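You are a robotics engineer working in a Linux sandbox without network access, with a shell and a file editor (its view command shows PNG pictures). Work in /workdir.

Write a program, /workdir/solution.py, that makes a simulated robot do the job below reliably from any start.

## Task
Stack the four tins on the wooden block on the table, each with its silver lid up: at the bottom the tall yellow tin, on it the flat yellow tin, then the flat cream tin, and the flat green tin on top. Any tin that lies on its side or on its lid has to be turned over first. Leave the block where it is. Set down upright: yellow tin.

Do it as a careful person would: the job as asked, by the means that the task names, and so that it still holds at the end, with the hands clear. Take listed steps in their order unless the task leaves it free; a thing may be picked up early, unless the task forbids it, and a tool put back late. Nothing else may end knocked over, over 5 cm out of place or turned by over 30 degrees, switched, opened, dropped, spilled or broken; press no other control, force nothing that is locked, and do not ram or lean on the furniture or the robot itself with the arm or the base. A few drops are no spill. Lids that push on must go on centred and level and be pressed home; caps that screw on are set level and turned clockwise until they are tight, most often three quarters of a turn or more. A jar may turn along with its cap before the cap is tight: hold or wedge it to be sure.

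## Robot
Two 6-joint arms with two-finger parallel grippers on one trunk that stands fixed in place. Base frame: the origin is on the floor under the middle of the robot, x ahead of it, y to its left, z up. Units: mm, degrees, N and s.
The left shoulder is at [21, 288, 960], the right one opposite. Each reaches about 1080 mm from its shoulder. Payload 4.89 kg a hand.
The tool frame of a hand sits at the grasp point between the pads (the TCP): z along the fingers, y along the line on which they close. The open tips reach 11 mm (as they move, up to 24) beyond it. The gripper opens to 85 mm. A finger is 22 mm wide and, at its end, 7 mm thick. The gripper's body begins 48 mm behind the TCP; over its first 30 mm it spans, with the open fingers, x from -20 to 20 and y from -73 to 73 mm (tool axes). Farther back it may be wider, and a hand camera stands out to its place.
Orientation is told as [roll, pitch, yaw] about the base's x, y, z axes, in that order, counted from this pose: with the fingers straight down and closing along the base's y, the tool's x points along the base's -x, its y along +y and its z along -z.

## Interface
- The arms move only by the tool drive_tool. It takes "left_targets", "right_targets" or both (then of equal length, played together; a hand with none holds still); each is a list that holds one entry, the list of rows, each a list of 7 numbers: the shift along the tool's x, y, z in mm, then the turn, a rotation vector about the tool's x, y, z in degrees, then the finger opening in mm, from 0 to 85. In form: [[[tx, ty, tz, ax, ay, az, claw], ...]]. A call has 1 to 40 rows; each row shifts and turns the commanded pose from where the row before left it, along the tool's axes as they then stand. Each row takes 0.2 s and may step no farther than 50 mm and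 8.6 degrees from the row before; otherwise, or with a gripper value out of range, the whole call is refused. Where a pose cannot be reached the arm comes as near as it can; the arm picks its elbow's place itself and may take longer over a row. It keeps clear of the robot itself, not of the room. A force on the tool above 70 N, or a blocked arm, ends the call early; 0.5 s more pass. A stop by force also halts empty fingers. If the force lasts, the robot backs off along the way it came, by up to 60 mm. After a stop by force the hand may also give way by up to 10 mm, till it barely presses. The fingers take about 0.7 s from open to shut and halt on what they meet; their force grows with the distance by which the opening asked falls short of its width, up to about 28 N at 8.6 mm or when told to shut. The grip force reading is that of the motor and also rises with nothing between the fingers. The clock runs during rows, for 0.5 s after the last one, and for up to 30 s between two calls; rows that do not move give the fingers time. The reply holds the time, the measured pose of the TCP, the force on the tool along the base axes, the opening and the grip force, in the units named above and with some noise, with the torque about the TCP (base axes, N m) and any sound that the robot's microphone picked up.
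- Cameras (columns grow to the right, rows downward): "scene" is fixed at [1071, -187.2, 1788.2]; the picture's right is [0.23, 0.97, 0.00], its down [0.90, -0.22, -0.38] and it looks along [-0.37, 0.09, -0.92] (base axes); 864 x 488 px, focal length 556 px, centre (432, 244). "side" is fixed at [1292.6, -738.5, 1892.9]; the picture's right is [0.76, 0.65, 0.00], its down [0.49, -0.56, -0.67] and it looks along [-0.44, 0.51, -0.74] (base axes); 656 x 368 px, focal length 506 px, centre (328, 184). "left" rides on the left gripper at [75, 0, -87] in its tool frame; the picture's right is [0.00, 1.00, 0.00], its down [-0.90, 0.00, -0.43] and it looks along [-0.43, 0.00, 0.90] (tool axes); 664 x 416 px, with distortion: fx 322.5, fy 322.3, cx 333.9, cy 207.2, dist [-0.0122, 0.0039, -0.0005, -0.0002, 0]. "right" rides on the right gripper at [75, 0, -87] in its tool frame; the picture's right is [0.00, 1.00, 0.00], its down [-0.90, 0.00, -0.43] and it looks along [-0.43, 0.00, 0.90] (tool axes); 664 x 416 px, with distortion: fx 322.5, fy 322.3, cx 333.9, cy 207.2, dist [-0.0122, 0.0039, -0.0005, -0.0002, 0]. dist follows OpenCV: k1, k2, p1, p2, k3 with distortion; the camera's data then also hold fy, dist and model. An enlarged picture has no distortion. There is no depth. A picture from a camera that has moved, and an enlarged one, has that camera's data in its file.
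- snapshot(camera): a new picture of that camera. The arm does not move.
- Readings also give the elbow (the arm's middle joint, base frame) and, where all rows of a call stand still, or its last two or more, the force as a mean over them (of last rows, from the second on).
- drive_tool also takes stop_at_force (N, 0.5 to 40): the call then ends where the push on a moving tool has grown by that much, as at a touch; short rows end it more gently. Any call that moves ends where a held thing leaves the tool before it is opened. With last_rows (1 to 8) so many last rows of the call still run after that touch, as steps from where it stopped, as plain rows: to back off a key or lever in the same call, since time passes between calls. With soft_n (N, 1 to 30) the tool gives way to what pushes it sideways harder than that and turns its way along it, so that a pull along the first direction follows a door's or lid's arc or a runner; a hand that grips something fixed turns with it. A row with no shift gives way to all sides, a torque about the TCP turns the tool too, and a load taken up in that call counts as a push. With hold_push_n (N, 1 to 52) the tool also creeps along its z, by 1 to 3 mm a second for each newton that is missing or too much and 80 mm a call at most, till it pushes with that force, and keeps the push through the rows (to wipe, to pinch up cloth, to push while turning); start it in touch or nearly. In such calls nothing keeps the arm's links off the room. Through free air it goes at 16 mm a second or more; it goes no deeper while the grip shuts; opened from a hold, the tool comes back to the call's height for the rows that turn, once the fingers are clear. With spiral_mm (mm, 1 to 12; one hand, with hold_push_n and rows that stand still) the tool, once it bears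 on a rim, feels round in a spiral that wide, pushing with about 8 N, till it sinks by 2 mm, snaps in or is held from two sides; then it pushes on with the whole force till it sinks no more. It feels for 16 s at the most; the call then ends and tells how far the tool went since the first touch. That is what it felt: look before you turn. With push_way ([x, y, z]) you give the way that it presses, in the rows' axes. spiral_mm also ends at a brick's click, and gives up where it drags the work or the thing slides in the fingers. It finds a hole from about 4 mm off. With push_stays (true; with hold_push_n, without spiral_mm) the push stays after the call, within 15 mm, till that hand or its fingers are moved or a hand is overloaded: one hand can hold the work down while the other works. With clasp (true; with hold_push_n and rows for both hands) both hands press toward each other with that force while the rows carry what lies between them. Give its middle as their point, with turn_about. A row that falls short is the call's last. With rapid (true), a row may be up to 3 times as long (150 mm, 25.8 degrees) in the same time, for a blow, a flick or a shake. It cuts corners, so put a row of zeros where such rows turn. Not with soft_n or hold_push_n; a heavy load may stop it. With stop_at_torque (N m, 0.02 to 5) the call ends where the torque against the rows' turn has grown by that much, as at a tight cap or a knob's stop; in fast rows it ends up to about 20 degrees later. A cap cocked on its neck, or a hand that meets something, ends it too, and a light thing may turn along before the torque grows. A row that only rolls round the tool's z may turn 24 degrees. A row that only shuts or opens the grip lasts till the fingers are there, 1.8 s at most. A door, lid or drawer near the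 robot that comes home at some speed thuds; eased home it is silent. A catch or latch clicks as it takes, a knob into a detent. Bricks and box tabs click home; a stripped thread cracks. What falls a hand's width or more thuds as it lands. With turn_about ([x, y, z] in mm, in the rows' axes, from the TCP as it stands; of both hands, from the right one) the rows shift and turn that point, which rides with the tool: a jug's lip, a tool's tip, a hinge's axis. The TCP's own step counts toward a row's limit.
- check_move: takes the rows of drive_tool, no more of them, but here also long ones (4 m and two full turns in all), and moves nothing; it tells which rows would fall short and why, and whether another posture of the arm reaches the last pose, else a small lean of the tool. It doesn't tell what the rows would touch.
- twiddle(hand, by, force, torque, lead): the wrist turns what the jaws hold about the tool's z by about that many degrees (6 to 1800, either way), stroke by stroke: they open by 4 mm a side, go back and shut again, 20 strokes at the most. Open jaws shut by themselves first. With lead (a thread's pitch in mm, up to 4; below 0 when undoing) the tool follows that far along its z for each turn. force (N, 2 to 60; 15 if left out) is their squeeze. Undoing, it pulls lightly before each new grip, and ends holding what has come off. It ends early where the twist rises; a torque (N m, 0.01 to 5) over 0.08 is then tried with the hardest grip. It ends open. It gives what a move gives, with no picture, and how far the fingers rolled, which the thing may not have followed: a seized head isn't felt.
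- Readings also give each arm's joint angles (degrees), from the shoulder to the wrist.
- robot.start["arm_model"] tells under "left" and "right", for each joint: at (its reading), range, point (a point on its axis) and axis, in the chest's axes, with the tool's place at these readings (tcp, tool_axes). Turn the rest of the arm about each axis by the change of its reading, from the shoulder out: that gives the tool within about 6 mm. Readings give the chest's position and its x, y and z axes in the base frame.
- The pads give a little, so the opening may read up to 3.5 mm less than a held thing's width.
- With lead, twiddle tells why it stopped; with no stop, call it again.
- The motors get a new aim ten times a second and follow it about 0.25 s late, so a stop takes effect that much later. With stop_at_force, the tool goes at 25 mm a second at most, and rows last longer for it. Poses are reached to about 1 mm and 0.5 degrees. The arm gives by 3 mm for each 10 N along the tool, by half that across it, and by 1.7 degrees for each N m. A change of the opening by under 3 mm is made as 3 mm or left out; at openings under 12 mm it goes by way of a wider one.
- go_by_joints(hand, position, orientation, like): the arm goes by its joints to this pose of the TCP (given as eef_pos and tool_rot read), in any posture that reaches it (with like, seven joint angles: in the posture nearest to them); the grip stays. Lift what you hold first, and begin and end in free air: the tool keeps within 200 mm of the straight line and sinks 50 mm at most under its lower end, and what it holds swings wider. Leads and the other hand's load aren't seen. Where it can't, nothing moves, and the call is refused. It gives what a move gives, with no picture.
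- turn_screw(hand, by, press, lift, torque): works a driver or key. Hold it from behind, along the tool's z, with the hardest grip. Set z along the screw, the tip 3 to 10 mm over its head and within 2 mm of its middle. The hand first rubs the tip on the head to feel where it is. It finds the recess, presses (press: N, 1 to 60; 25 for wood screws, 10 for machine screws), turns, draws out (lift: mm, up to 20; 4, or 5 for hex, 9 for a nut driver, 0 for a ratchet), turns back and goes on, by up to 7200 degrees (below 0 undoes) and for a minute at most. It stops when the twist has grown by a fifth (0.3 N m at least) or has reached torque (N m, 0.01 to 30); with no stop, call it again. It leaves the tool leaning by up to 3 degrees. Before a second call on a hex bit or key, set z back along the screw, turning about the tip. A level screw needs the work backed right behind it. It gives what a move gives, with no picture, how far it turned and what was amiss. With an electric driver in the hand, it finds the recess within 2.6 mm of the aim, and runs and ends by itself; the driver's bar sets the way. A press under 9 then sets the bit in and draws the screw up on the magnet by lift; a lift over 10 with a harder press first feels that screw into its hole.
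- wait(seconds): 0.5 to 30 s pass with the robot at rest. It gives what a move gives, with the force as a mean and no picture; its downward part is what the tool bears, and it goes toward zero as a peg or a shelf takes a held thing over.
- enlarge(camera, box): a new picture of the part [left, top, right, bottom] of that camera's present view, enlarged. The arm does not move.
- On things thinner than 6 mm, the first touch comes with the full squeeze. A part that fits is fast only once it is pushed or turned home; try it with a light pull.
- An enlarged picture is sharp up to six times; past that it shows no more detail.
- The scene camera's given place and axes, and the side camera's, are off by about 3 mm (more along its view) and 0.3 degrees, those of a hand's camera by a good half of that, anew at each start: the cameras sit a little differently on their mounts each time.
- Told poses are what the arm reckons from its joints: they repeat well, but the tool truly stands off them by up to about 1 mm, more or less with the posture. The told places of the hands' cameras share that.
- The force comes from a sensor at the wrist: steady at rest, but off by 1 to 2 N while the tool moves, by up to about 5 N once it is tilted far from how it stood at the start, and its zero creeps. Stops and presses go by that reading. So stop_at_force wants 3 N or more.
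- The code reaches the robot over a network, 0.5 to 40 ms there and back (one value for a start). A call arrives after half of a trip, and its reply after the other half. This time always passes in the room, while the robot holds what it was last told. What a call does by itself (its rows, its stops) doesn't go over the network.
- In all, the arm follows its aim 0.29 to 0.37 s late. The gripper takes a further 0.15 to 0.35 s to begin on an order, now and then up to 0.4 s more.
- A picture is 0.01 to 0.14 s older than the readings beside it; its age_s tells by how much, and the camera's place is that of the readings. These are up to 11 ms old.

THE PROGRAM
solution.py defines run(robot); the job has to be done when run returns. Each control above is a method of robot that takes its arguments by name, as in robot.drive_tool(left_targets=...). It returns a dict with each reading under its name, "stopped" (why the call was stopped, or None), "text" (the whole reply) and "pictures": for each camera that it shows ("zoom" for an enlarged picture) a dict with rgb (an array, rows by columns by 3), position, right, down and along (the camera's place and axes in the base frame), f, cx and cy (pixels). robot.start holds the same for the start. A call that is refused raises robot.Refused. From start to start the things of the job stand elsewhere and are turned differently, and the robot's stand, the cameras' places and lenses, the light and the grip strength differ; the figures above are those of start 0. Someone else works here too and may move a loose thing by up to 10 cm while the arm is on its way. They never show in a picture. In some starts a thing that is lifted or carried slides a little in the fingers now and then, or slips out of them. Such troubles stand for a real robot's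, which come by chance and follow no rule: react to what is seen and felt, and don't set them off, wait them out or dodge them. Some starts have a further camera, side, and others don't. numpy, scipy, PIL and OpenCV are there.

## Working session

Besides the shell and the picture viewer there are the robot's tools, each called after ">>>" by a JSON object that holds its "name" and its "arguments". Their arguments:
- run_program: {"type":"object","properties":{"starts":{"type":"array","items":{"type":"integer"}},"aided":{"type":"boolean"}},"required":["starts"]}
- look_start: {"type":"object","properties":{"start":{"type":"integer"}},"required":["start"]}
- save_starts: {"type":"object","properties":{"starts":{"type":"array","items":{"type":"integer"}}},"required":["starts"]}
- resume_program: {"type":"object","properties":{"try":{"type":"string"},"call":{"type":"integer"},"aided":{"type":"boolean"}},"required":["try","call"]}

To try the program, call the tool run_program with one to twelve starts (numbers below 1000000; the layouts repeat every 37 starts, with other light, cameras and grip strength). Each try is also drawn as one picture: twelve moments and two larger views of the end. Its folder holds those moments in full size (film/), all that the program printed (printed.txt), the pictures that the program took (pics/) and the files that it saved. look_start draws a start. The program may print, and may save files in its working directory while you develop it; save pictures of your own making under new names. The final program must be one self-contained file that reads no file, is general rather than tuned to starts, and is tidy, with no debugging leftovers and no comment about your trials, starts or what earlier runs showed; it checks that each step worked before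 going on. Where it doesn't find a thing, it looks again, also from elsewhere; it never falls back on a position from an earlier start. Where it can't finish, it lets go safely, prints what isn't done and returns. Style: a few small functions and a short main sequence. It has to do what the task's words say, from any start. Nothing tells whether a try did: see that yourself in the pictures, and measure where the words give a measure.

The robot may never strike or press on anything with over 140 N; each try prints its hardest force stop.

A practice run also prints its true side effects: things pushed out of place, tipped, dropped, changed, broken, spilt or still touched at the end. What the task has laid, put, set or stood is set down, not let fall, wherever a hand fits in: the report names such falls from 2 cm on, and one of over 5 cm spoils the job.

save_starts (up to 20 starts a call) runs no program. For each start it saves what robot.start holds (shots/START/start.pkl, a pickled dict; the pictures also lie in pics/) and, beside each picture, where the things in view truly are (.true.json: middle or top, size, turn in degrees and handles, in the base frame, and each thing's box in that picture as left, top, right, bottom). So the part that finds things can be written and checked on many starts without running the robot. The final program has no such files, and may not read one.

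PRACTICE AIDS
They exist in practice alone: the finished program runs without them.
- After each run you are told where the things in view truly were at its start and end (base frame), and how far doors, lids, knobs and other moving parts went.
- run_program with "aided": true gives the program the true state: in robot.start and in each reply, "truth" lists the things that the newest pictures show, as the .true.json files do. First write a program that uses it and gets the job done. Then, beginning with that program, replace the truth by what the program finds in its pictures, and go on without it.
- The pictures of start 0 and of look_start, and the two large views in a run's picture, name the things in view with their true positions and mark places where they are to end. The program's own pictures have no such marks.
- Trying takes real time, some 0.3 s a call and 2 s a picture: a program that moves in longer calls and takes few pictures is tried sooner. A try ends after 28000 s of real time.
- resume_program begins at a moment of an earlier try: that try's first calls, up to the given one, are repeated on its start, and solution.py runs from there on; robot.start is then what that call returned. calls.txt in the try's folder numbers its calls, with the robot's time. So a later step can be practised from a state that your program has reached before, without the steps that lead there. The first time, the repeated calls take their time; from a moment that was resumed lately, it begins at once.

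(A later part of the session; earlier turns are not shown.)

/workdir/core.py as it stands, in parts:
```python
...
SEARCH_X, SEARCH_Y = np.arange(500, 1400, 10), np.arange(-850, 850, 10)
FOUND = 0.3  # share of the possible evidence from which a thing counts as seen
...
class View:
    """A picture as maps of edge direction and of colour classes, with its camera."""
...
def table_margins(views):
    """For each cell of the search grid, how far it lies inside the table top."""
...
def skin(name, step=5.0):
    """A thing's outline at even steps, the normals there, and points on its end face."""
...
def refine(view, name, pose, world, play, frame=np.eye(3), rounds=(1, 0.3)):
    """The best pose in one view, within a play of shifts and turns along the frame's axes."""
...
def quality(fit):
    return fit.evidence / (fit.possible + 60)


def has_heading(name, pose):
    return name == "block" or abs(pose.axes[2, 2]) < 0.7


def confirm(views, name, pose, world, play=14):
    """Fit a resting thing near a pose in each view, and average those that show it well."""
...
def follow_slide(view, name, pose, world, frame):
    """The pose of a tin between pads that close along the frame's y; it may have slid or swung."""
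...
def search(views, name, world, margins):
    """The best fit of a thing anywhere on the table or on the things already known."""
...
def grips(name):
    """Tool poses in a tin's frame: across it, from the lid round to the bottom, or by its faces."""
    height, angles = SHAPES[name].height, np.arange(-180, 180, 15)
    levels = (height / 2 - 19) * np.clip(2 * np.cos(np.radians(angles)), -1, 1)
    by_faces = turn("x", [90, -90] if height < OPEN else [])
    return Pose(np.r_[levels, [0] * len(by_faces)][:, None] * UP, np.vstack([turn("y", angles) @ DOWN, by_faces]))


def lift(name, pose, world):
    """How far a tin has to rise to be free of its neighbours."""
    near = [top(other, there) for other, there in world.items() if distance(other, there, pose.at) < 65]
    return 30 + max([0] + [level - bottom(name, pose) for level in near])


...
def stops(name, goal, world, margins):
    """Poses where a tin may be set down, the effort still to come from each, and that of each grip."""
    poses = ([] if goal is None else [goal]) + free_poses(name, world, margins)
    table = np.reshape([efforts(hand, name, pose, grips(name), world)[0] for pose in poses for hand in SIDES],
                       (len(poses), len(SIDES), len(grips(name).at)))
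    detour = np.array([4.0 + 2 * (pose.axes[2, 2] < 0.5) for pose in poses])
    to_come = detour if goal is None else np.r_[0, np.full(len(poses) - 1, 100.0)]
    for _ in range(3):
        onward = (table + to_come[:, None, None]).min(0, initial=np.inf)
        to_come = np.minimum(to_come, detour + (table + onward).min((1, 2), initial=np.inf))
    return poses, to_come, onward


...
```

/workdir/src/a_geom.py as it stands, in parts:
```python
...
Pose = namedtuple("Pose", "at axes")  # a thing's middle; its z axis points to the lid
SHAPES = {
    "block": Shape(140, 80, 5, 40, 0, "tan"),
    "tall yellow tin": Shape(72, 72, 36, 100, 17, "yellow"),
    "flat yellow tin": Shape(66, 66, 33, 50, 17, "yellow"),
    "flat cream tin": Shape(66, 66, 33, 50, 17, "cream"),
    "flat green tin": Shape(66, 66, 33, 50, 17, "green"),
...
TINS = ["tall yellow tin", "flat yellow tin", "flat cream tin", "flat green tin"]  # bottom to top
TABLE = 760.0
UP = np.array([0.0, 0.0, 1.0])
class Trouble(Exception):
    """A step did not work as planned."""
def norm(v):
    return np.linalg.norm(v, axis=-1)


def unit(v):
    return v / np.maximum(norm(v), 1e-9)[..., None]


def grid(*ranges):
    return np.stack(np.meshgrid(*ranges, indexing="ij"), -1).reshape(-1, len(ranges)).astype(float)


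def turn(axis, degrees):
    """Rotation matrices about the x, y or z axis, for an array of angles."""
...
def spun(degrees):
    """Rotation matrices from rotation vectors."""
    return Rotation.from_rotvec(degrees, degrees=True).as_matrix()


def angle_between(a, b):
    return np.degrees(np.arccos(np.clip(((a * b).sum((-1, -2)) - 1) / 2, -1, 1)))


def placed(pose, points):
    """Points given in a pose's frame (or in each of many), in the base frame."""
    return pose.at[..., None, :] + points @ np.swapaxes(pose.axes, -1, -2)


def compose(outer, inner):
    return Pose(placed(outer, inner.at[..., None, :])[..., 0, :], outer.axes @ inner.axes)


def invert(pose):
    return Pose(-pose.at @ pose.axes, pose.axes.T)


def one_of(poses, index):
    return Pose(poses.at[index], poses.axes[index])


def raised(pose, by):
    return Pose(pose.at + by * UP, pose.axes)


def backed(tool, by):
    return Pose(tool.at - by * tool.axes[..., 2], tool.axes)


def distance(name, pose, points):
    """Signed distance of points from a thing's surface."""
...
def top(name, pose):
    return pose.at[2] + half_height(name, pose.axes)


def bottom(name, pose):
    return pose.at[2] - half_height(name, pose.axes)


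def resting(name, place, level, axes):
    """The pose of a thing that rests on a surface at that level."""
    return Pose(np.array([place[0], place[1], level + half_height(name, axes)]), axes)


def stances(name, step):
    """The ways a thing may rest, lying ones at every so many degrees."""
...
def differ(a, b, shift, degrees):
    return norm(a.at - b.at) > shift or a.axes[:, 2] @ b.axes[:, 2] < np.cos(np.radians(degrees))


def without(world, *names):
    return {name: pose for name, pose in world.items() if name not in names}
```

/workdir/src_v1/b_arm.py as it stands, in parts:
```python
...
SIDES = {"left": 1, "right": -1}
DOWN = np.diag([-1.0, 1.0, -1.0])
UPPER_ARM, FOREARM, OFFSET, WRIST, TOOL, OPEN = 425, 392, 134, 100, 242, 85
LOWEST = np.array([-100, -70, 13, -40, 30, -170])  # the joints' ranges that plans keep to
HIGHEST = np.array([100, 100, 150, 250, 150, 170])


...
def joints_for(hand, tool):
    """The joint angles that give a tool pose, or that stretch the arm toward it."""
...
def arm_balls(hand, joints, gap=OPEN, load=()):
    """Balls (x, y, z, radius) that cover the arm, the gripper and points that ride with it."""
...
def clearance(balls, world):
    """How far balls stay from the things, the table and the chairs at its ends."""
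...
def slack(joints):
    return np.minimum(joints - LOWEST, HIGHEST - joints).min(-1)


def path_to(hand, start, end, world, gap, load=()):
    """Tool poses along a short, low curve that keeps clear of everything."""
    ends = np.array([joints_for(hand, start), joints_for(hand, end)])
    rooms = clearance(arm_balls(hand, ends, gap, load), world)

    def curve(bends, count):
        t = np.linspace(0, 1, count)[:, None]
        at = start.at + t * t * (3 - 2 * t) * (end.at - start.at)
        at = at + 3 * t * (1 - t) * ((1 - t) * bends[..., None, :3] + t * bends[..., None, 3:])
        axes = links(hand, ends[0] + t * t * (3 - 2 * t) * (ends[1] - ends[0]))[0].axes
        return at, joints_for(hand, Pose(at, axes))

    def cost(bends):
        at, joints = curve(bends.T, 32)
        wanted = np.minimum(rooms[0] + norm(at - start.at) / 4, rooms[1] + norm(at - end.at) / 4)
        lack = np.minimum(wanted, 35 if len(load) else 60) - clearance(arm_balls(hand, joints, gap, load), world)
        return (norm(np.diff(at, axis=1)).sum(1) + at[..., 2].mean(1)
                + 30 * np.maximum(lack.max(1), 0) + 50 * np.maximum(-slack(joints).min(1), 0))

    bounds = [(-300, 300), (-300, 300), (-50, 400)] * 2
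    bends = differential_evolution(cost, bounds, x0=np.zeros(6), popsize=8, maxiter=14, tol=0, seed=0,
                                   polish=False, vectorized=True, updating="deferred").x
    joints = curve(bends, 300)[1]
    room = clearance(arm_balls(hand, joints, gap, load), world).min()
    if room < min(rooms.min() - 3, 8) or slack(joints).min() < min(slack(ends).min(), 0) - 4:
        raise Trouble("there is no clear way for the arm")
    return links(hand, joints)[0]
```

```bash
cd /workdir && cat src/f_main.py src/z_debug.py build.py brief.py lg.py tp.py
```

```text
# ---------------------------------------------------------------- the steps

def pick_up(rig, name, onward):
    """Take a tin with the hand and grip that suit its whole way best."""
    holds, rest = grips(name), without(rig.world, name)
    totals = onward + [efforts(hand, name, rig.world[name], holds, rest)[0] for hand in SIDES]
    if totals.min() > 100:
        raise Trouble(f"there is no way to take the {name} where it has to go")
    side, grip = np.unravel_index(totals.argmin(), totals.shape)
    hand = list(SIDES)[side]
    tools = efforts(hand, name, rig.world[name], holds, rest)[1]
    hold = compose(invert(rig.world[name]), Pose(tools.at[grip], tools.axes[grip]))
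    for _ in range(3):
        expected = rig.world[name]
        rig.travel(hand, backed(compose(expected, hold), STANDOFF))
        if not look_closely(rig, rig.view(hand), name):
            raise Trouble(f"the {name} is no longer where it was")
        if not differ(rig.world[name], expected, 8, 8):
            break
    tool = compose(rig.world[name], hold)
    width = SHAPES[name].height if abs(hold.axes[2, 1]) > 0.7 else SHAPES[name].width
    rig.slide(hand, backed(tool, 65), 8)
    if rig.slide(hand, tool, 5, stop_at_force=5):
        raise Trouble(f"the fingers met something on the way to the {name}")
    rig.move_fingers(hand, width + 8, width + 4, width, width - 5, width - 12, width - 12)
    if abs(rig.gap(hand) - width + 1) > 5:
        raise Trouble(f"the fingers missed the {name}")
    rig.held = Held(hand, name, invert(hold))
    check_hold(rig)
    rig.slide(hand, raised(rig.tool(hand), lift(name, rig.world[name], rest)), 8)
    check_hold(rig)


def carry(rig, support):
    """Bring the held tin over its support, or over a free spot; gives its pose-to-be."""
    for _ in range(5):
        hand, name, pose = rig.held
        rest, hold = without(rig.world, name), invert(pose)
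        goal = goal_on(name, support, rest) if support in rest else None
        poses, to_come, _ = stops(name, goal, rest, rig.margins)
        options = [efforts(hand, name, stop, Pose(hold.at[None], hold.axes[None]), rest) for stop in poses]
        totals = to_come + [effort[0] for effort, _ in options]
        if not np.isfinite(totals).any():
            raise Trouble(f"there is nowhere to set down the {name}")
        target, tools = poses[totals.argmin()], options[totals.argmin()][1]
        rig.travel(hand, raised(Pose(tools.at[0], tools.axes[0]), lift(name, target, rest)))
        view = check_hold(rig)
        if survey(rig) or differ(rig.held.pose, pose, 12, 12):
            continue
        if target is not goal:
            return target
        look_closely(rig, view, support)
        return goal_on(name, support, rig.world)
    raise Trouble("things keep moving")


def set_down(rig, target):
    """Lower the held tin till it touches, and let go once it sits as it should."""
    hand, name, _ = rig.held
    for _ in range(4):
        tin, tool = rig.world[name], rig.tool(hand)
        fix = Rotation.align_vectors(target.axes[:, 2], tin.axes[:, 2])[0].as_matrix()
        aim = Pose(target.at + fix @ (tool.at - tin.at), fix @ tool.axes)
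        rig.slide(hand, raised(aim, 22), 6)
        touched = (rig.slide(hand, raised(aim, 7), 3, stop_at_force=4)
                   or rig.slide(hand, raised(aim, -9), 1, stop_at_force=4))
        check_hold(rig)
        if touched and not differ(rig.world[name], target, 7, 5):
            return let_go(rig, hand, Pose(np.r_[rig.world[name].at[:2], target.at[2]], target.axes))
        rig.slide(hand, raised(rig.tool(hand), 22), 6)
        check_hold(rig)
    raise Trouble(f"the {name} does not come to rest where it should")


def let_go(rig, hand, pose=None):
    """Open the fingers and draw the hand back along them."""
    if rig.held and pose:
        rig.world[rig.held.name] = pose
    rig.held = None
    rig.move_fingers(hand, *np.linspace(rig.gap(hand), OPEN, 4))
    ways = backed(rig.tool(hand), np.arange(0, STANDOFF + 1, 10)[:, None])
    able = np.logical_and.accumulate(slack(joints_for(hand, ways)) > -1)
    rig.slide(hand, Pose(ways.at[max(able.sum() - 1, 0)], ways.axes), 10)


def recover(rig):
    """After a step that failed: put down what is held, and free the hands."""
    try:
        if rig.held:
            set_down(rig, carry(rig, None))
    except Trouble as trouble:
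        print(f"Setting the tin down right here: {trouble}.")
        if rig.held:
            rig.slide(rig.held.hand, raised(rig.tool(rig.held.hand), -400), 3, stop_at_force=4)
    for hand in SIDES:
        if rig.claws[hand] < OPEN or rig.tool(hand).at[2] < 1100:
            let_go(rig, hand)
    rig.readings = rig.robot.wait(seconds=2)


def move_next_tin(rig):
    """Make one move; tells whether the stack was already complete."""
    look_around(rig)
    move = next_move(rig.world)
    if move:
        name, support = move
        pick_up(rig, name, stops(name, goal_on(name, support, rig.world), without(rig.world, name), rig.margins)[2])
        set_down(rig, carry(rig, support))
    return move is None


def run(robot):
    rig, failed = Rig(robot), False
    for _ in range(9):
        try:
            if failed:
                recover(rig)
            failed = False
            if move_next_tin(rig):
                print("The four tins are stacked on the block.")
                return
        except (Trouble, robot.Refused) as trouble:
            print(f"Trying again: {trouble}.")
            failed = True
    print("Not done.")


# ======== development wrapper
import pickle, time, traceback
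np.set_printoptions(precision=1, suppress=True, linewidth=200)
_NAMES={'flints tin':'tall yellow tin','thyme tin':'flat yellow tin','sage tin':'flat cream tin','mint tin':'flat green tin','spoon rest block':'block','salt shaker':'shaker'}
class _Spy:
    def __init__(s,r): s.r=r;s.start=r.start;s.Refused=r.Refused;s.n=0;s.truth={};s.log=[];s.rig=None;s.t=0
    def __getattr__(s,k):
        f=getattr(s.r,k)
        def g(**kw):
            out=f(**kw);s.n+=1;s.t=out.get('time_s',s.t)
            for t in out.get('truth') or []:
                if t['name'] in _NAMES: s.truth[_NAMES[t['name']]]=t
            if k=='snapshot':
                c=kw['camera'];r=s.rig
                s.log.append(dict(n=s.n,jpg=cv2.imencode('.png',out['pictures'][c]['rgb'],[cv2.IMWRITE_PNG_COMPRESSION,1])[1],cam=c,pic={a:b for a,b in out['pictures'][c].items() if a!='rgb'},truth=out.get('truth'),
                    world={a:tuple(b) for a,b in r.world.items()},held=r.held and (r.held[0],r.held[1],tuple(r.held[2])),balance=r.balances.get(c),
                    readings={a:b for a,b in r.readings.items() if a not in('pictures','arm_model','text','truth')},where=[f.name for f in traceback.extract_stack()][-6:-1]))
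            elif out.get('stopped') or any('reach' in a or 'sound' in a for a in out):
                h='left' if 'left_targets' in kw else 'right'
                print(f'    call {s.n} t={s.t}',out.get('stopped'),{a:b for a,b in out.items() if 'reach' in a or 'sound' in a},out[h+'_eef_pos'],out[h+'_wrist_force'],out[h+'_finger_gap'])
            if k=='drive_tool':
                h='left' if 'left_targets' in kw else 'right';rows=kw[h+'_targets'][0]
                if rows[-1][6]<84: print(f'      c{s.n} t={s.t} rows {len(rows)} claw {rows[-1][6]:.0f} gap',out[h+'_finger_gap'],'grip',out[h+'_finger_force'],out[h+'_eef_pos'],out[h+'_wrist_force'])
            return out
        return g
def _err(rig,n):
    if n not in rig.world: return f'{n}: LOST'
    p=rig.world[n];t=rig.robot.truth.get(n);sh=n if ' ' not in n else n.split()[0][0]+n.split()[1][:3]
    if not t: return f'{sh}{p.at.round()}'+('' if p.axes[2,2]>.99 else f'{p.axes[:,2]}')
    return f'{sh} err{p.at-t["centre"]} tilt {np.degrees(np.arccos(min(1,abs(p.axes[2,2])))):.0f}/{t["tilt"]}'
def _wrap(name,after):
    f=globals()[name]
    def g(rig,*a):
        rig.robot.rig=rig;t=time.process_time();n=rig.robot.n
        out=f(rig,*a);print(f'[{n}-{rig.robot.n} t={rig.robot.t} cpu {time.process_time()-t:.0f}] {name}',after(rig,out,*a));return out
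    globals()[name]=g
_q=[]
def _spyfit(name):
    f=globals()[name]
    def g(*a,**k):
        out=f(*a,**k);_q.append((name,a[1],out));return out
    globals()[name]=g
for _n in('refine','confirm','search'):_spyfit(_n)
def _qs(kind):
    o=' '.join(f'{n.split()[-2][:3] if " " in n else n[:3]}{"*" if k=="search" else ""}:{quality(f):.2f}/{f.possible:.0f}' for k,n,f in _q if k in kind);_q.clear();return o
def _surveyq():
    first=[];seen=set()
    for k,n,f in _q:
        if k=='search' or k=='confirm' and n not in seen: first.append((k,n,f))
        if k=='confirm': seen.add(n)
    _q[:]=first;return _qs(('confirm','search'))
_wrap('survey',lambda r,o:f'moved={o} {_surveyq()}\n      '+' | '.join(_err(r,n) for n in SHAPES))
_wrap('look_closely',lambda r,o,v,n:f'{o} {_qs(("refine",))} {_err(r,n)}')
_wrap('check_hold',lambda r,o:f'{_qs(("refine",))} in tool {r.held.pose.at} e={np.degrees(np.arctan2(r.held.pose.axes[0,2],-r.held.pose.axes[2,2])):.1f} gap {r.gap(r.held.hand)} {_err(r,r.held.name)}')
_wrap('pick_up',lambda r,o,n,w:f'{n} {r.held.hand} e={np.degrees(np.arctan2(r.held.pose.axes[0,2],-r.held.pose.axes[2,2])):.0f} gap {r.gap(r.held.hand)} F {r.readings[r.held.hand+"_wrist_force"]} q {joints_for(r.held.hand,r.tool(r.held.hand)).round()}')
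_wrap('carry',lambda r,o,s:f'{s} -> {o.at} {o.axes[:,2]} q {joints_for(r.held.hand,r.tool(r.held.hand)).round()}')
_wrap('set_down',lambda r,o,t:'')
_wrap('recover',lambda r,o:'')
_run=run
def run(robot):
    spy=_Spy(robot);t=time.time()
    try:_run(spy)
    finally:
        pickle.dump(spy.log,open('log.pkl','wb'));print('real',round(time.time()-t),'cpu',round(time.process_time()),'robot',spy.t,'calls',spy.n)
import sys,dev
s=dev.source().rstrip()+'\n'
if 'final' not in sys.argv: s+=open('src/z_debug.py').read()
open('solution.py','w').write(s);compile(s,'solution.py','exec');print(len(s.splitlines()),'lines')
import sys,re
for f in sys.argv[1:]:
    print('==',f)
    for l in open(f'runs/{f}/printed.txt'):
        if re.match(r'\s+(c\d+ |block)',l) or 'force on the tool changed' in l and 'set' not in l or ' survey moved=[]' in l or 'look_closely True' in l or re.search(r'(set_down|recover) $',l): continue
        l=re.sub(r' cpu \d+','',l.rstrip()).replace('check_hold','hold').replace('in tool ','').replace('; the commanded pose is now the measured one','').replace('flat ','').replace(' tin','')
        print(l[:170])
import pickle,sys,dev
C=dev.core()
from core import *
from data import NAMES
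np.set_printoptions(precision=1,suppress=True,linewidth=200)
def entries(run): return pickle.load(open(f'runs/{run}/log.pkl','rb'))
def picture(e): return dict(e['pic'],rgb=cv2.imdecode(e['jpg'],1))
def tool_of(e,h):
    r=e['readings'];return Pose(np.array(r[h+'_eef_pos']),Rotation.from_euler('xyz',r[h+'_tool_rot'],degrees=True).as_matrix()@DOWN)
def view_of(e,**k):
    balls=np.vstack([arm_balls(h,joints_for(h,tool_of(e,h)),e['readings'][h+'_finger_gap']) for h in SIDES])
    return View(picture(e),balls,world_of(e),e['balance'],**k)
def world_of(e): return {n:Pose(*p) for n,p in e['world'].items()}
def truth_of(e): return {NAMES[t['name']]:t for t in e['truth'] or [] if t['name'] in NAMES}
PAL=np.float32([[40,60,100],[200,200,200],[255,100,255],[0,100,255],[0,255,255],[0,220,0]])
def classes(v): return (v.maps[...,2:]@PAL).clip(0,255).astype('u1')
def edges(v): return np.dstack([norm(v.maps[...,:2])*255]*3).clip(0,255).astype('u1')
def overlay(im,v,name,pose,world,col=(255,0,255)):
    pts,w=marks(v,name,pose,world)
    for u,x in v.project(pts[norm(w[:,:2])>0]): cv2.circle(im,(int(u+.5),int(x+.5)),2,col,-1)
    return im
def bgr(e): return np.ascontiguousarray(picture(e)['rgb'][...,::-1])
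import sys,time,dev
C=dev.core()
from core import *
from data import load
np.set_printoptions(precision=1,suppress=True,linewidth=200)
def world_of(T):
    w={}
    for n,(c,a) in T.items():
        y=np.degrees(np.arctan2(a[1],a[0]))
        w[n]=Pose(c,turn('z',y) if n=='block' else np.eye(3) if a[2]>.5 else turn('z',y)@turn('y',90))
    return w
cells=grid(SEARCH_X,SEARCH_Y,[TABLE]);M=np.maximum(np.min([cells[:,0]-600,1400-cells[:,0],470-cells[:,1],cells[:,1]+590],0),0)
def simulate(w,verbose=True):
    out=[];n=0;worst=0
    while (mv:=next_move(w)) and n<12:
        name,sup=mv;rest=without(w,name);n+=1
        poses,to_come,onward=stops(name,goal_on(name,sup,w),rest,M)
        E=[efforts(h,name,w[name],grips(name),rest) for h in SIDES]
        tot=np.array([e[0] for e in E])+onward
        h,g=np.unravel_index(tot.argmin(),tot.shape);hand=list(SIDES)[h]
        if not np.isfinite(tot.min()): out.append(f'{name} IMPOSSIBLE');break
        G=grips(name);hold=Pose(G.at[g:g+1],G.axes[g:g+1])
        F=[efforts(hand,name,p,hold,rest) for p in poses];k=np.argmin([f[0][0]+t for f,t in zip(F,to_come)])
        t0=Pose(E[h][1].at[g],E[h][1].axes[g]);t1=Pose(F[k][1].at[0],F[k][1].axes[0])
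        q0=raised(t0,lift(name,w[name],rest));q1=raised(t1,lift(name,poses[k],rest))
        sh=SHAPES[name];load=placed(invert(Pose(G.at[g],G.axes[g])),np.vstack([skin(name)[0][::3]+z*UP for z in np.linspace(-sh.height/2,sh.height/2,3)]))
        try: PP=path_to(hand,q0,q1,rest,70,load);P=PP.at;ps=f'room {clearance(arm_balls(hand,joints_for(hand,PP),70,load),rest).min():.0f} zmax {P[:,2].max():.0f} xmin {P[:,0].min():.0f} xmax {P[:,0].max():.0f}'
        except Trouble: ps='NOPATH'
        out.append(f'  {name:16s} {hand:5s} e={g*15-180:4d} pick {E[h][0][g]:.1f} {joints_for(hand,t0).round()} place {F[k][0][0]:.1f} {joints_for(hand,t1).round()} {ps}'+('' if k==0 else f' STAGE {poses[k].at} {poses[k].axes[:,2]}'))
        w[name]=poses[k]
    return out
if __name__=='__main__':
  for i in map(int,sys.argv[1:]):
    t=time.time();o=simulate(world_of(load(i)[1]));print(i,'%.0fs'%(time.time()-t));print('\n'.join(o))
```

```bash
cd /workdir && grep -h -B1 -A2 "left the tool" runs/*/printed.txt | cut -c1-220 | head -70; ls runs
```

```text
[29-35 t=75.5 cpu 0] pick_up flat yellow tin right e=-15 gap 65.7 F [0.1, 0.3, -1.3] q [  3.  48.  76. 139.  91.   3.]
    call 36 t=78.5 stopped in row 8 (right hand): the held thing left the tool; the commanded pose is now the measured one {} [856.5, -197.1, 936.8] [0.4, 0.5, -0.1] 54.3
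Trying again: the flat yellow tin has slipped out of the fingers.
[36-39 t=86.6 cpu 0] recover 
--
[98-98 t=185.0 cpu 0] look_closely True gre:0.65/600 fgre err[ 1.2  0.2 -0. ] tilt 90/88
    call 102 t=195.1 stopped in row 5 (left hand): the held thing left the tool; the commanded pose is now the measured one {} [985.8, 313.2, 824.2] [0.5, -0.3, 1.8] 55.5
Trying again: the flat green tin has slipped out of the fingers.
[102-105 t=202.8 cpu 0] recover 
--
      block err[-0.1  0.8  0. ] tilt 0/0 | tyel err[ 0.7 -0.5  0. ] tilt 0/0 | fyel err[-0.2  0.6  0. ] tilt 0/0 | fcre err[ 1.9 -0.8  0. ] tilt 0/0 | fgre err[-0.7 -1.2 -2.2] tilt 12/14 | shaker err[ 2.6 -0.4  0. ] tilt
    call 129 t=242.9 stopped in row 6 (left hand): the held thing left the tool; the commanded pose is now the measured one {} [848.8, -74.4, 1033.8] [2.2, -0.4, -0.2] 51.6
Trying again: the flat green tin has slipped out of the fingers.
[129-132 t=250.6 cpu 0] recover 
--
Trying again: the flat cream tin does not come to rest where it should.
    call 95 t=157.3 stopped in row 22 (left hand): the held thing left the tool; the commanded pose is now the measured one {} [743.3, 177.5, 835.1] [0.3, -0.5, 0.3] 54.8
      c95 t=157.3 rows 25 claw 54 gap 54.8 grip 0.0 [743.3, 177.5, 835.1] [0.3, -0.5, 0.3]
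Setting the tin down right here: the flat cream tin has slipped out of the fingers.
--
[200-208 t=372.9 cpu 1] pick_up flat green tin left e=56 gap 65.1 F [0.3, 0.2, -1.9] q [ -7.  49.  77. 137.  62. -66.]
    call 209 t=376.5 stopped in row 9 (left hand): the held thing left the tool; the commanded pose is now the measured one {} [898.0, 184.2, 933.6] [1.4, -0.5, -0.8] 54.8
      c209 t=376.5 rows 27 claw 54 gap 54.8 grip 0.1 [898.0, 184.2, 933.6] [1.4, -0.5, -0.8]
Trying again: the flat green tin has slipped out of the fingers.
--
[11-12 t=33.4 cpu 0] check_hold yel:0.22/742 in tool [18.4 -0.  24.6] e=-29.7 gap 71.2 tyel err[-0.2 -0.6  0.3] tilt 0/0
    call 13 t=36.1 stopped in row 11 (right hand): the held thing left the tool; the commanded pose is now the measured one {} [801.0, 194.3, 922.5] [-0.3, -0.4, -0.2] 60.8
      c13 t=36.1 rows 13 claw 60 gap 60.8 grip 0.2 [801.0, 194.3, 922.5] [-0.3, -0.4, -0.2]
Trying again: the tall yellow tin has slipped out of the fingers.
--
[46-54 t=112.0 cpu 1] pick_up flat yellow tin right e=-30 gap 65.5 F [0.4, 1.0, -2.2] q [  1.  54.  73. 157.  91.   1.]
    call 55 t=115.2 stopped in row 8 (right hand): the held thing left the tool; the commanded pose is now the measured one {} [899.5, -169.2, 907.1] [0.2, -0.7, -0.4] 54.3
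      c55 t=115.2 rows 18 claw 54 gap 54.3 grip 0.1 [899.5, -169.2, 907.1] [0.2, -0.7, -0.4]
Trying again: the flat yellow tin has slipped out of the fingers.
002_start0
003_start0
007_start1
008_start2
008_start3
008_start4
008_start5
```

```bash
cd /workdir && cp -r src src_v2 && python3 - <<'EOF'
import re
p='src/b_arm.py';s=open(p).read()
s=s.replace('''UPPER_ARM, FOREARM, OFFSET, WRIST, TOOL, OPEN = 425, 392, 134, 100, 242, 85
''','''UPPER_ARM, FOREARM, OFFSET, WRIST, TOOL, OPEN = 425, 392, 134, 100, 242, 85
CAMERA = np.array([75.0, 0.0, -87.0])  # in the tool's frame
HOVER = 42  # a carried tin keeps this far from everything, which leaves it room to slide
''')
s=s.replace('''    """Tool poses along a short, low curve that keeps clear of everything."""
''','''    """Tool poses along a short curve that keeps clear of everything: low with a load, else high."""
    margin, level = (HOVER, TABLE) if len(load) else (60, TABLE + 400)
''')
s=s.replace('''        lack = np.minimum(wanted, 35 if len(load) else 60) - clearance(arm_balls(hand, joints, gap, load), world)
        return (norm(np.diff(at, axis=1)).sum(1) + at[..., 2].mean(1)
''','''        lack = np.minimum(wanted, margin) - clearance(arm_balls(hand, joints, gap, load), world)
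        return (norm(np.diff(at, axis=1)).sum(1) + 2 * np.abs(at[..., 2] - level).mean(1)
''')
s=s.replace("bounds = [(-300, 300), (-300, 300), (-50, 400)] * 2","bounds = [(-300, 300), (-300, 300), (-200, 400)] * 2")
open(p,'w').write(s)
EOF
cat > src/d_plan.py <<'EOF'
# ---------------------------------------------------------------- planning

STANDOFF = 90  # from this far the hand looks at a tin and goes in
SPINS = Pose(np.zeros(3), turn("z", np.arange(0, 360, 15))[:, None])


def stack(world):
    """The block and the tins that already stand on it in their order."""
    names = ["block"]
    for name in TINS:
        pose, under = world.get(name), world.get(names[-1])
        if (not pose or not under or pose.axes[2, 2] < 0.98 or norm((pose.at - under.at)[:2]) > 8
                or abs(bottom(name, pose) - top(names[-1], under)) > 10):
            break
        names.append(name)
    return names


def perched(world):
    """The tins that are up on something without being in their place, highest first."""
    levels = {name: bottom(name, pose) for name, pose in without(world, *stack(world)).items() if name in TINS}
    return sorted((name for name in levels if levels[name] > TABLE + 20), key=levels.get, reverse=True)


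def next_tin(world):
    """The tin to move now; None when all are stacked."""
    waiting = perched(world) + TINS[len(stack(world)) - 1:]
    for name in ["block"] + waiting[:1]:
        if name not in world:
            raise Trouble(f"the {name} is not to be seen")
    return waiting[0] if waiting else None


def goal_for(name, world):
    """The tin's pose on the stack; None unless the stack is ready for it."""
    rest = without(world, name)
    names = stack(rest)
    if "block" not in rest or perched(rest) or len(names) != TINS.index(name) + 1:
        return None
    return resting(name, rest[names[-1]].at, top(names[-1], rest[names[-1]]), np.eye(3))


def grips(name):
    """Tool poses in a tin's frame: across it, from the lid round to the bottom, or by its faces."""
    height, angles = SHAPES[name].height, np.arange(-180, 180, 15)
    levels = (height / 2 - 19) * np.clip(2 * np.cos(np.radians(angles)), -1, 1)
    by_faces = turn("x", [90, -90] if height < OPEN else [])
    return Pose(np.r_[levels, [0] * len(by_faces)][:, None] * UP, np.vstack([turn("y", angles) @ DOWN, by_faces]))


def lift(name, pose, world):
    """How far a tin has to rise to be free of its neighbours."""
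    near = [top(other, there) for other, there in without(world, name).items()
            if distance(other, there, pose.at) < 65]
    return HOVER + max([0] + [level - bottom(name, pose) for level in near])


def efforts(hand, name, pose, holds, world):
    """How awkward each hold on a tin in this pose is at each spin about its axis; and the tool's poses."""
    tools = compose(pose, compose(SPINS, holds))
    stations = [tools, backed(tools, STANDOFF / 2), backed(tools, STANDOFF), raised(tools, lift(name, pose, world))]
    joints = np.stack([joints_for(hand, station) for station in stations])
    play, upness = slack(joints).min(0), tools.axes[..., 2, :]
    able = (play > 0) & (np.ptp(joints[..., 5], axis=0) < 45) & (upness[..., 2] < -0.2)
    room = np.zeros(able.shape)
    room[able] = clearance(arm_balls(hand, joints[:, able]), without(world, name)).min(0)
    seen_end_on = unit(holds.at + holds.axes @ CAMERA)[..., 2] ** 8
    effort = (np.maximum(1 - play / 15, 0) ** 2 + 0.3 * norm((joints[0, ..., 4:] - [90, 0]) / [50, 200]) ** 2
              + 3 * np.maximum(1 - room / 20, 0) ** 2 + 6 * (1 + upness[..., 2]) ** 3 + 4 * upness[..., 1] ** 2
              + 0.5 * (1 - upness @ unit(CAMERA)) ** 2 + seen_end_on)
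    return np.where(room > 3, effort, np.inf), tools


def free_poses(name, world, margins):
    """Poses on open parts of the table where a tin can wait: close to where it is, and in easy reach."""
    cells = grid(SEARCH_X, SEARCH_Y, [TABLE])
    room = np.min([margins] + [distance(other, pose, cells) for other, pose in without(world, name).items()
                               if bottom(other, pose) < TABLE + 50], axis=0)
    heading = turn("z", np.degrees(np.arctan2(world[name].axes[1, 2], world[name].axes[0, 2])))
    wishes = [(world[name].at[:2], 100, heading @ stances(name, 360))]
    wishes += [(place, 150, np.delete(stances(name, 45), 1, 0)) for place in grid([760, 860], [-240, -80, 80, 240])]
    poses = []
    for place, wanted, ways in wishes:
        best = np.argmax(np.minimum(room, wanted) - norm(cells[:, :2] - place) / 2)
        poses += [resting(name, cells[best], TABLE, axes) for axes in ways if room[best] > 85]
    return poses


def stops(name, world, margins):
    """Poses where a tin may be set down, the effort still to come from each, and that of each grip."""
    goal, holds = goal_for(name, world), grips(name)
    poses = ([goal] if goal else []) + free_poses(name, world, margins)
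    table = np.reshape([efforts(hand, name, pose, holds, world)[0].min(0) for pose in poses for hand in SIDES],
                       (len(poses), len(SIDES), len(holds.at)))
    detour = np.array([6 - 2 * pose.axes[2, 2] for pose in poses])
    to_come = np.r_[0, np.full(len(poses) - 1, 100.0)] if goal else detour
    for _ in range(3):
        onward = (table + to_come[:, None, None]).min(0, initial=np.inf)
        to_come = np.minimum(to_come, detour + (table + onward).min((1, 2), initial=np.inf))
    return poses, to_come, onward


def best_grip(name, world, margins, tried):
    """The hand, and its pose in the tin's frame, that suit the tin's whole way best."""
    options = [efforts(hand, name, world[name], grips(name), world) for hand in SIDES]
    totals = stops(name, world, margins)[2][:, None] + [effort for effort, _ in options]
    for side, grip in tried:
        totals[side, :, grip] += 3
    if totals.min() > 100:
        raise Trouble(f"there is no way to take the {name} where it has to go")
    side, spin, grip = np.unravel_index(totals.argmin(), totals.shape)
    tried.append((side, grip))
    return list(SIDES)[side], compose(invert(world[name]), one_of(options[side][1], (spin, grip)))


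def best_stop(held, world, margins, haste):
    """Where to set a held tin down, and the tool's pose there; haste is the weight of the way there."""
    hand, name, hold = held.hand, held.name, invert(held.pose)
    now, choices = compose(world[name], hold), []
    for pose, to_come in zip(*stops(name, world, margins)[:2]):
        effort, tools = efforts(hand, name, pose, one_of(hold, None), world)
        way = norm(tools.at - now.at) / 400 + np.abs(joints_for(hand, tools) - joints_for(hand, now)).max(-1) / 120
        totals = (to_come + effort + haste * way)[:, 0]
        choices += [(totals.min(), pose, one_of(tools, (totals.argmin(), 0)))] * int(np.isfinite(totals.min()))
    if not choices:
        raise Trouble(f"there is nowhere to set down the {name}")
    return min(choices, key=lambda choice: choice[0])[1:]


EOF
cat > src/e_rig.py <<'EOF'
# ---------------------------------------------------------------- driving and looking

Held = namedtuple("Held", "hand name pose")  # the tin's pose in the tool's frame
LOOKOUTS = [(480, 400, 1200, 45, 30), (700, 330, 1230, 75, 15), (560, 200, 1160, 0, 25)]  # x, y, z, yaw, tilt


class Rig:
    """The robot, with what it has last read, what it has seen and what it holds."""

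    def __init__(self, robot):
        self.robot, self.readings, self.claws = robot, robot.start, dict.fromkeys(SIDES, OPEN)
        self.world, self.balances, self.margins, self.held, self.tried = {}, {}, None, None, []

    def tool(self, hand):
        axes = Rotation.from_euler("xyz", self.readings[f"{hand}_tool_rot"], degrees=True).as_matrix()
        return Pose(np.array(self.readings[f"{hand}_eef_pos"], float), axes @ DOWN)

    def gap(self, hand):
        return self.readings[f"{hand}_finger_gap"]

    def hold(self, hand, name, pose):
        """Note that a hand holds a tin, which now has this pose."""
        self.held, self.world[name] = Held(hand, name, compose(invert(self.tool(hand)), pose)), pose

    def note(self, reply):
        """Take in new readings, and keep track of a held tin."""
        self.readings = reply
        if self.held:
            hand, name, pose = self.held
            self.world[name] = compose(self.tool(hand), pose)
            if self.gap(hand) < self.claws[hand] + 4 and reply[f"{hand}_finger_force"] < 6:
                self.held, self.world = None, without(self.world, name)
                raise Trouble(f"the {name} has slipped out of the fingers")

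    def play(self, hand, rows, **guard):
        """Drive a hand; tells whether it was stopped."""
        self.note(self.robot.drive_tool(**{f"{hand}_targets": [np.array(rows, float).tolist()]}, **guard))
        if any("out of reach" in key for key in self.readings):
            raise Trouble(f"the {hand} hand fell short")
        return bool(self.readings["stopped"])

    def follow(self, hand, poses, **guard):
        """Move through tool poses, one a row; tells whether the move was stopped."""
        now = self.tool(hand)
        at, axes = np.vstack([now.at, poses.at, poses.at[-1]]), np.vstack([[now.axes], poses.axes, poses.axes[-1:]])
        back = np.swapaxes(axes[:-1], 1, 2)
        rows = np.c_[(back @ np.diff(at, axis=0)[..., None])[..., 0],
                     Rotation.from_matrix(back @ axes[1:]).as_rotvec(degrees=True), [self.claws[hand]] * len(back)]
        return any(self.play(hand, rows[first:first + 40], **guard) for first in range(0, len(rows), 40))

    def slide(self, hand, end, step, **guard):
        """Move in a straight line; tells whether the move was stopped."""
        start = self.tool(hand)
        spin = Rotation.from_matrix(end.axes @ start.axes.T).as_rotvec(degrees=True)
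        count = int(max(norm(end.at - start.at) / step, norm(spin) / 3)) + 1
        t = np.arange(1, count + 1)[:, None] / count
        return self.follow(hand, Pose(start.at + t * (end.at - start.at), spun(t * spin) @ start.axes), **guard)

    def move_fingers(self, hand, *gaps):
        self.claws[hand] = gaps[-1]
        self.play(hand, [[0] * 6 + [min(gap, OPEN)] for gap in gaps + gaps[-1:] * 2])

    def view(self, camera):
        self.note(self.robot.snapshot(camera=camera))
        balls = np.vstack([arm_balls(hand, joints_for(hand, self.tool(hand)), self.gap(hand)) for hand in SIDES])
        view = View(self.readings["pictures"][camera], balls, self.world, self.balances.get(camera))
        self.balances[camera] = view.balance
        return view


def legs(path, step, most):
    """Cut a path into legs of at most so many rows, each starting and ending gently."""
    turns = angle_between(path.axes[:-1], path.axes[1:])
    run = np.cumsum(np.r_[0, np.maximum(norm(np.diff(path.at, axis=0)) / step, turns / 6)])
    count = int(run[-1] / most) + 1
    rows = int(run[-1] / count) + 1
    eased = np.convolve(np.r_[0, 0:rows + 1, rows, rows][1:] / rows, [1 / 3] * 3, "full")[1:-2]
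    return [one_of(path, np.searchsorted(run[:-1], (leg + eased) / count * run[-1])) for leg in range(count)]


def travel(rig, hand, end):
    """Take an empty hand round whatever is in the way."""
    if rig.follow(hand, *legs(path_to(hand, rig.tool(hand), end, rig.world, rig.gap(hand)), 35, np.inf)):
        raise Trouble(f"the {hand} arm was stopped on its way")


def park(rig, lookout=LOOKOUTS[0]):
    """Bring both hands out of the way, their cameras facing the table."""
    x, y, z, yaw, tilt = lookout
    for hand, side in SIDES.items():
        pose = Pose(np.array([x, side * y, z], float), turn("z", -side * yaw) @ turn("y", -tilt) @ DOWN)
        if differ(rig.tool(hand), pose, 15, 5):
            travel(rig, hand, pose)


def survey(rig):
    """Bring the poses of the resting things up to date, with all cameras."""
    views, before = [rig.view(camera) for camera in rig.robot.start["pictures"]], dict(rig.world)
    if rig.margins is None:
        rig.margins = table_margins(views)
    for name, pose in without(before, rig.held and rig.held.name).items():
        fit = confirm(views, name, pose, before)
        if fit.possible > 100:
            rig.world[name] = fit.pose
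            if quality(fit) < FOUND + 0.05 or differ(fit.pose, pose, 9, 12):
                del rig.world[name]
    missing = [name for name in SHAPES if name not in rig.world]
    for name in missing:
        fit = search(views, name, rig.world, rig.margins)
        if quality(fit) > FOUND:
            rig.world[name] = fit.pose
    for name in filter(rig.world.get, missing):
        rig.world[name] = confirm(views, name, rig.world[name], rig.world, 6).pose


def look_around(rig):
    """Survey the table, from further places while a tin or the block is missing."""
    for lookout in LOOKOUTS:
        park(rig, lookout)
        survey(rig)
        if all(name in rig.world for name in TINS + ["block"]):
            break
    park(rig)


def look_closely(rig, hand, name):
    """A resting thing's pose by a hand's camera; None unless it shows well near its known place."""
    pose = rig.world[name]
    fit = refine(rig.view(hand), name, pose, rig.world, (12, 12, 6, 0, 0, 12 * has_heading(name, pose)))
    return Pose(np.r_[fit.pose.at[:2], pose.at[2]], fit.pose.axes) if quality(fit) > FOUND else None


def has_slid(rig):
    """Look at the held tin and note how it sits now; tells whether that has changed."""
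    hand, name, _ = rig.held
    view, before = rig.view(hand), rig.world[name]
    rig.hold(hand, name, follow_slide(view, name, before, rig.world, rig.tool(hand).axes))
    return differ(rig.world[name], before, 4, 3)


def is_firm(rig):
    """Whether the pads still bear on a good stretch of the held tin."""
    hand, name, pose = rig.held
    half = SHAPES[name].height / 2
    middle_line = placed(pose, np.arange(-half, half)[:, None] * UP)
    between_pads = (np.abs(middle_line - [0, 0, -2]) < [11, OPEN, 19]).all(1)
    return between_pads.sum() >= 12 and rig.gap(hand) > rig.claws[hand] + 8


EOF
cat > src/f_main.py <<'EOF'
# ---------------------------------------------------------------- the steps

def approach(rig, hand, name, hold):
    """Bring the open fingers round a tin, aiming by the hand's camera."""
    for _ in range(3):
        expected = rig.world[name]
        travel(rig, hand, backed(compose(expected, hold), STANDOFF))
        seen = look_closely(rig, hand, name)
        if seen is None:
            break
        rig.world[name], tool = seen, compose(seen, hold)
        if not differ(seen, expected, 8, 8):
            if rig.slide(hand, backed(tool, 65), 8) or rig.slide(hand, tool, 5, stop_at_force=5):
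                raise Trouble(f"the fingers met something on the way to the {name}")
            return
    raise Trouble(f"the {name} is no longer where it was")


def pick_up(rig, name):
    """Grip a tin, see how it sits in the fingers, and lift it."""
    hand, hold = best_grip(name, rig.world, rig.margins, rig.tried)
    approach(rig, hand, name, hold)
    width = SHAPES[name].height if abs(hold.axes[2, 1]) > 0.7 else SHAPES[name].width
    rig.move_fingers(hand, width + 8, width + 4, width, width - 5, width - 12, width - 12)
    if abs(rig.gap(hand) - width + 1) > 4:
        raise Trouble(f"the fingers missed the {name}")
    rig.tried.clear()
    rig.hold(hand, name, compose(rig.tool(hand), invert(hold)))
    fit = refine(rig.view(hand), name, rig.world[name], rig.world, (7, 4, 7, 0, 0, 0), rig.tool(hand).axes)
    if quality(fit) > FOUND:
        rig.hold(hand, name, fit.pose)
    if rig.slide(hand, raised(rig.tool(hand), lift(name, rig.world[name], rig.world)), 8):
        raise Trouble(f"the {name} does not come free")
    has_slid(rig)


def carry(rig, end):
    """Take the held tin along leg by leg; tells whether it has arrived without sliding."""
    hand, name, pose = rig.held
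    half = SHAPES[name].height / 2
    load = placed(pose, np.vstack([skin(name)[0][::3] + level * UP for level in (-half, 0, half)]))
    for leg in legs(path_to(hand, rig.tool(hand), end, without(rig.world, name), rig.gap(hand), load), 22, 8):
        firm = is_firm(rig)
        if rig.follow(hand, leg):
            raise Trouble(f"the {hand} arm was stopped on its way")
        if has_slid(rig) or firm and not is_firm(rig):
            return False
    return True


def aim_at_stack(rig, target):
    """The held tin's exact pose on the stack under it; None if the stack is no longer as it was."""
    hand, name, _ = rig.held
    seen = look_closely(rig, hand, stack(without(rig.world, name))[-1])
    if seen and norm((seen.at - target.at)[:2]) < 9:
        return Pose(np.r_[seen.at[:2], target.at[2]], target.axes)
    survey(rig)
    goal = goal_for(name, rig.world)
    return goal if goal and not differ(goal, target, 9, 5) else None


def lower(rig, target):
    """Lower the held tin till it touches; tells whether it then sits as it should."""
    hand, name, _ = rig.held
    tool = rig.tool(hand)
    aim = Pose(tool.at + target.at - rig.world[name].at, tool.axes)
    rig.slide(hand, raised(aim, tool.at[2] - aim.at[2]), 4)
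    touched = any(rig.slide(hand, raised(aim, height), step, stop_at_force=4) for height, step in ((9, 4), (-12, 1)))
    has_slid(rig)
    excess = rig.world[name].at[2] - target.at[2]
    if touched and -14 < excess < 25 and not differ(rig.world[name], raised(target, excess), 7, 6):
        return True
    rig.slide(hand, raised(rig.tool(hand), HOVER), 6)
    has_slid(rig)
    return False


def let_go(rig, hand):
    """Open the fingers, and draw the hand back along them as far as there is room."""
    rig.held = None
    rig.move_fingers(hand, *np.linspace(rig.gap(hand), OPEN, 4))
    ways = backed(rig.tool(hand), np.arange(0, STANDOFF + 1, 10)[:, None])
    joints = joints_for(hand, ways)
    room = clearance(arm_balls(hand, joints), rig.world)
    able = np.logical_and.accumulate((slack(joints) > -1) & (room > min(room[0], 8) - 4))
    rig.slide(hand, Pose(ways.at[max(able.sum() - 1, 0)], ways.axes), 10)


def put_down(rig, haste=0.3):
    """Set the held tin on the stack or on a free spot; on the nearest one if it hangs loosely."""
    hand, name, _ = rig.held
    for _ in range(8):
        target, tool = best_stop(rig.held, rig.world, rig.margins, haste if is_firm(rig) else 15)
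        if not carry(rig, raised(tool, lift(name, target, rig.world))):
            continue
        if bottom(name, target) > TABLE + 20:
            target = aim_at_stack(rig, target)
        if target and lower(rig, target):
            rig.world[name] = Pose(np.r_[rig.world[name].at[:2], target.at[2]], target.axes)
            return let_go(rig, hand)
    raise Trouble(f"the {name} does not come to rest where it should")


def recover(rig):
    """After a step that failed: set down what is held, free the hands, and let things settle."""
    if rig.held:
        try:
            survey(rig)
            put_down(rig, haste=30)
        except Trouble as trouble:
            print(f"Making do: {trouble}.")
    if rig.held:
        rig.slide(rig.held.hand, raised(rig.tool(rig.held.hand), -400), 3, stop_at_force=4)
    for hand in SIDES:
        if rig.claws[hand] < OPEN or clearance(arm_balls(hand, joints_for(hand, rig.tool(hand))), rig.world) < 60:
            let_go(rig, hand)
    rig.note(rig.robot.wait(seconds=2))


def attempt(rig, *steps):
    """Run steps until one fails; tells whether all have worked."""
    try:
        for step in steps:
            step(rig)
    except (Trouble, rig.robot.Refused) as trouble:
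        print(f"Setback: {trouble}.")
        return False
    return True


def move_next_tin(rig):
    name = next_tin(rig.world)
    if name:
        pick_up(rig, name)
        put_down(rig)


def run(robot):
    rig, failures = Rig(robot), 0
    for _ in range(40):
        looked = attempt(rig, look_around)
        if looked and stack(rig.world)[1:] == TINS:
            print("The four tins are stacked on the block.")
            return
        failures = 0 if looked and attempt(rig, move_next_tin) else failures + 1
        if failures:
            attempt(rig, recover)
        if failures == 10:
            break
    attempt(rig, park)
    print("Not stacked:", ", ".join(name for name in TINS if name not in stack(rig.world)))
EOF
cat dev.py data.py
```

```text
import glob,sys,types,os
def source():
    return ''.join(open(f).read() for f in sorted(glob.glob('/workdir/src/[a-y]_*.py')))
def core():
    src=source()
    if not os.path.exists('/workdir/core.py') or open('/workdir/core.py').read()!=src:
        t=f'/workdir/core{os.getpid()}.tmp';open(t,'w').write(src);os.replace(t,'/workdir/core.py')
    import importlib; return importlib.import_module('core')
import json,glob,pickle,os,numpy as np
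NAMES={'flints tin':'tall yellow tin','thyme tin':'flat yellow tin','sage tin':'flat cream tin','mint tin':'flat green tin','spoon rest block':'block','salt shaker':'shaker'}
def starts(): return sorted(int(x) for x in os.listdir('shots'))
def load(i):
    s=pickle.load(open(f'shots/{i}/start.pkl','rb'));T={}
    for f in glob.glob(f'shots/{i}/pics/*.true.json'):
        for t in json.load(open(f))['things']:
            if t['name'] in NAMES:T[NAMES[t['name']]]=t
    out={}
    for n,t in T.items():
        c=np.array(t['centre']);y=np.radians(t['yaw'])
        if n=='block':a=np.array([np.cos(y),np.sin(y),0])
        elif t['tilt']<10:a=np.array([0,0,1.])
        else:
            a=np.array([-np.sin(y),np.cos(y),0]);a*=np.sign(a@(c-T['tall yellow tin']['centre']));a[2]=.03;a/=np.linalg.norm(a)
        out[n]=(c,a)
    return s,out
```

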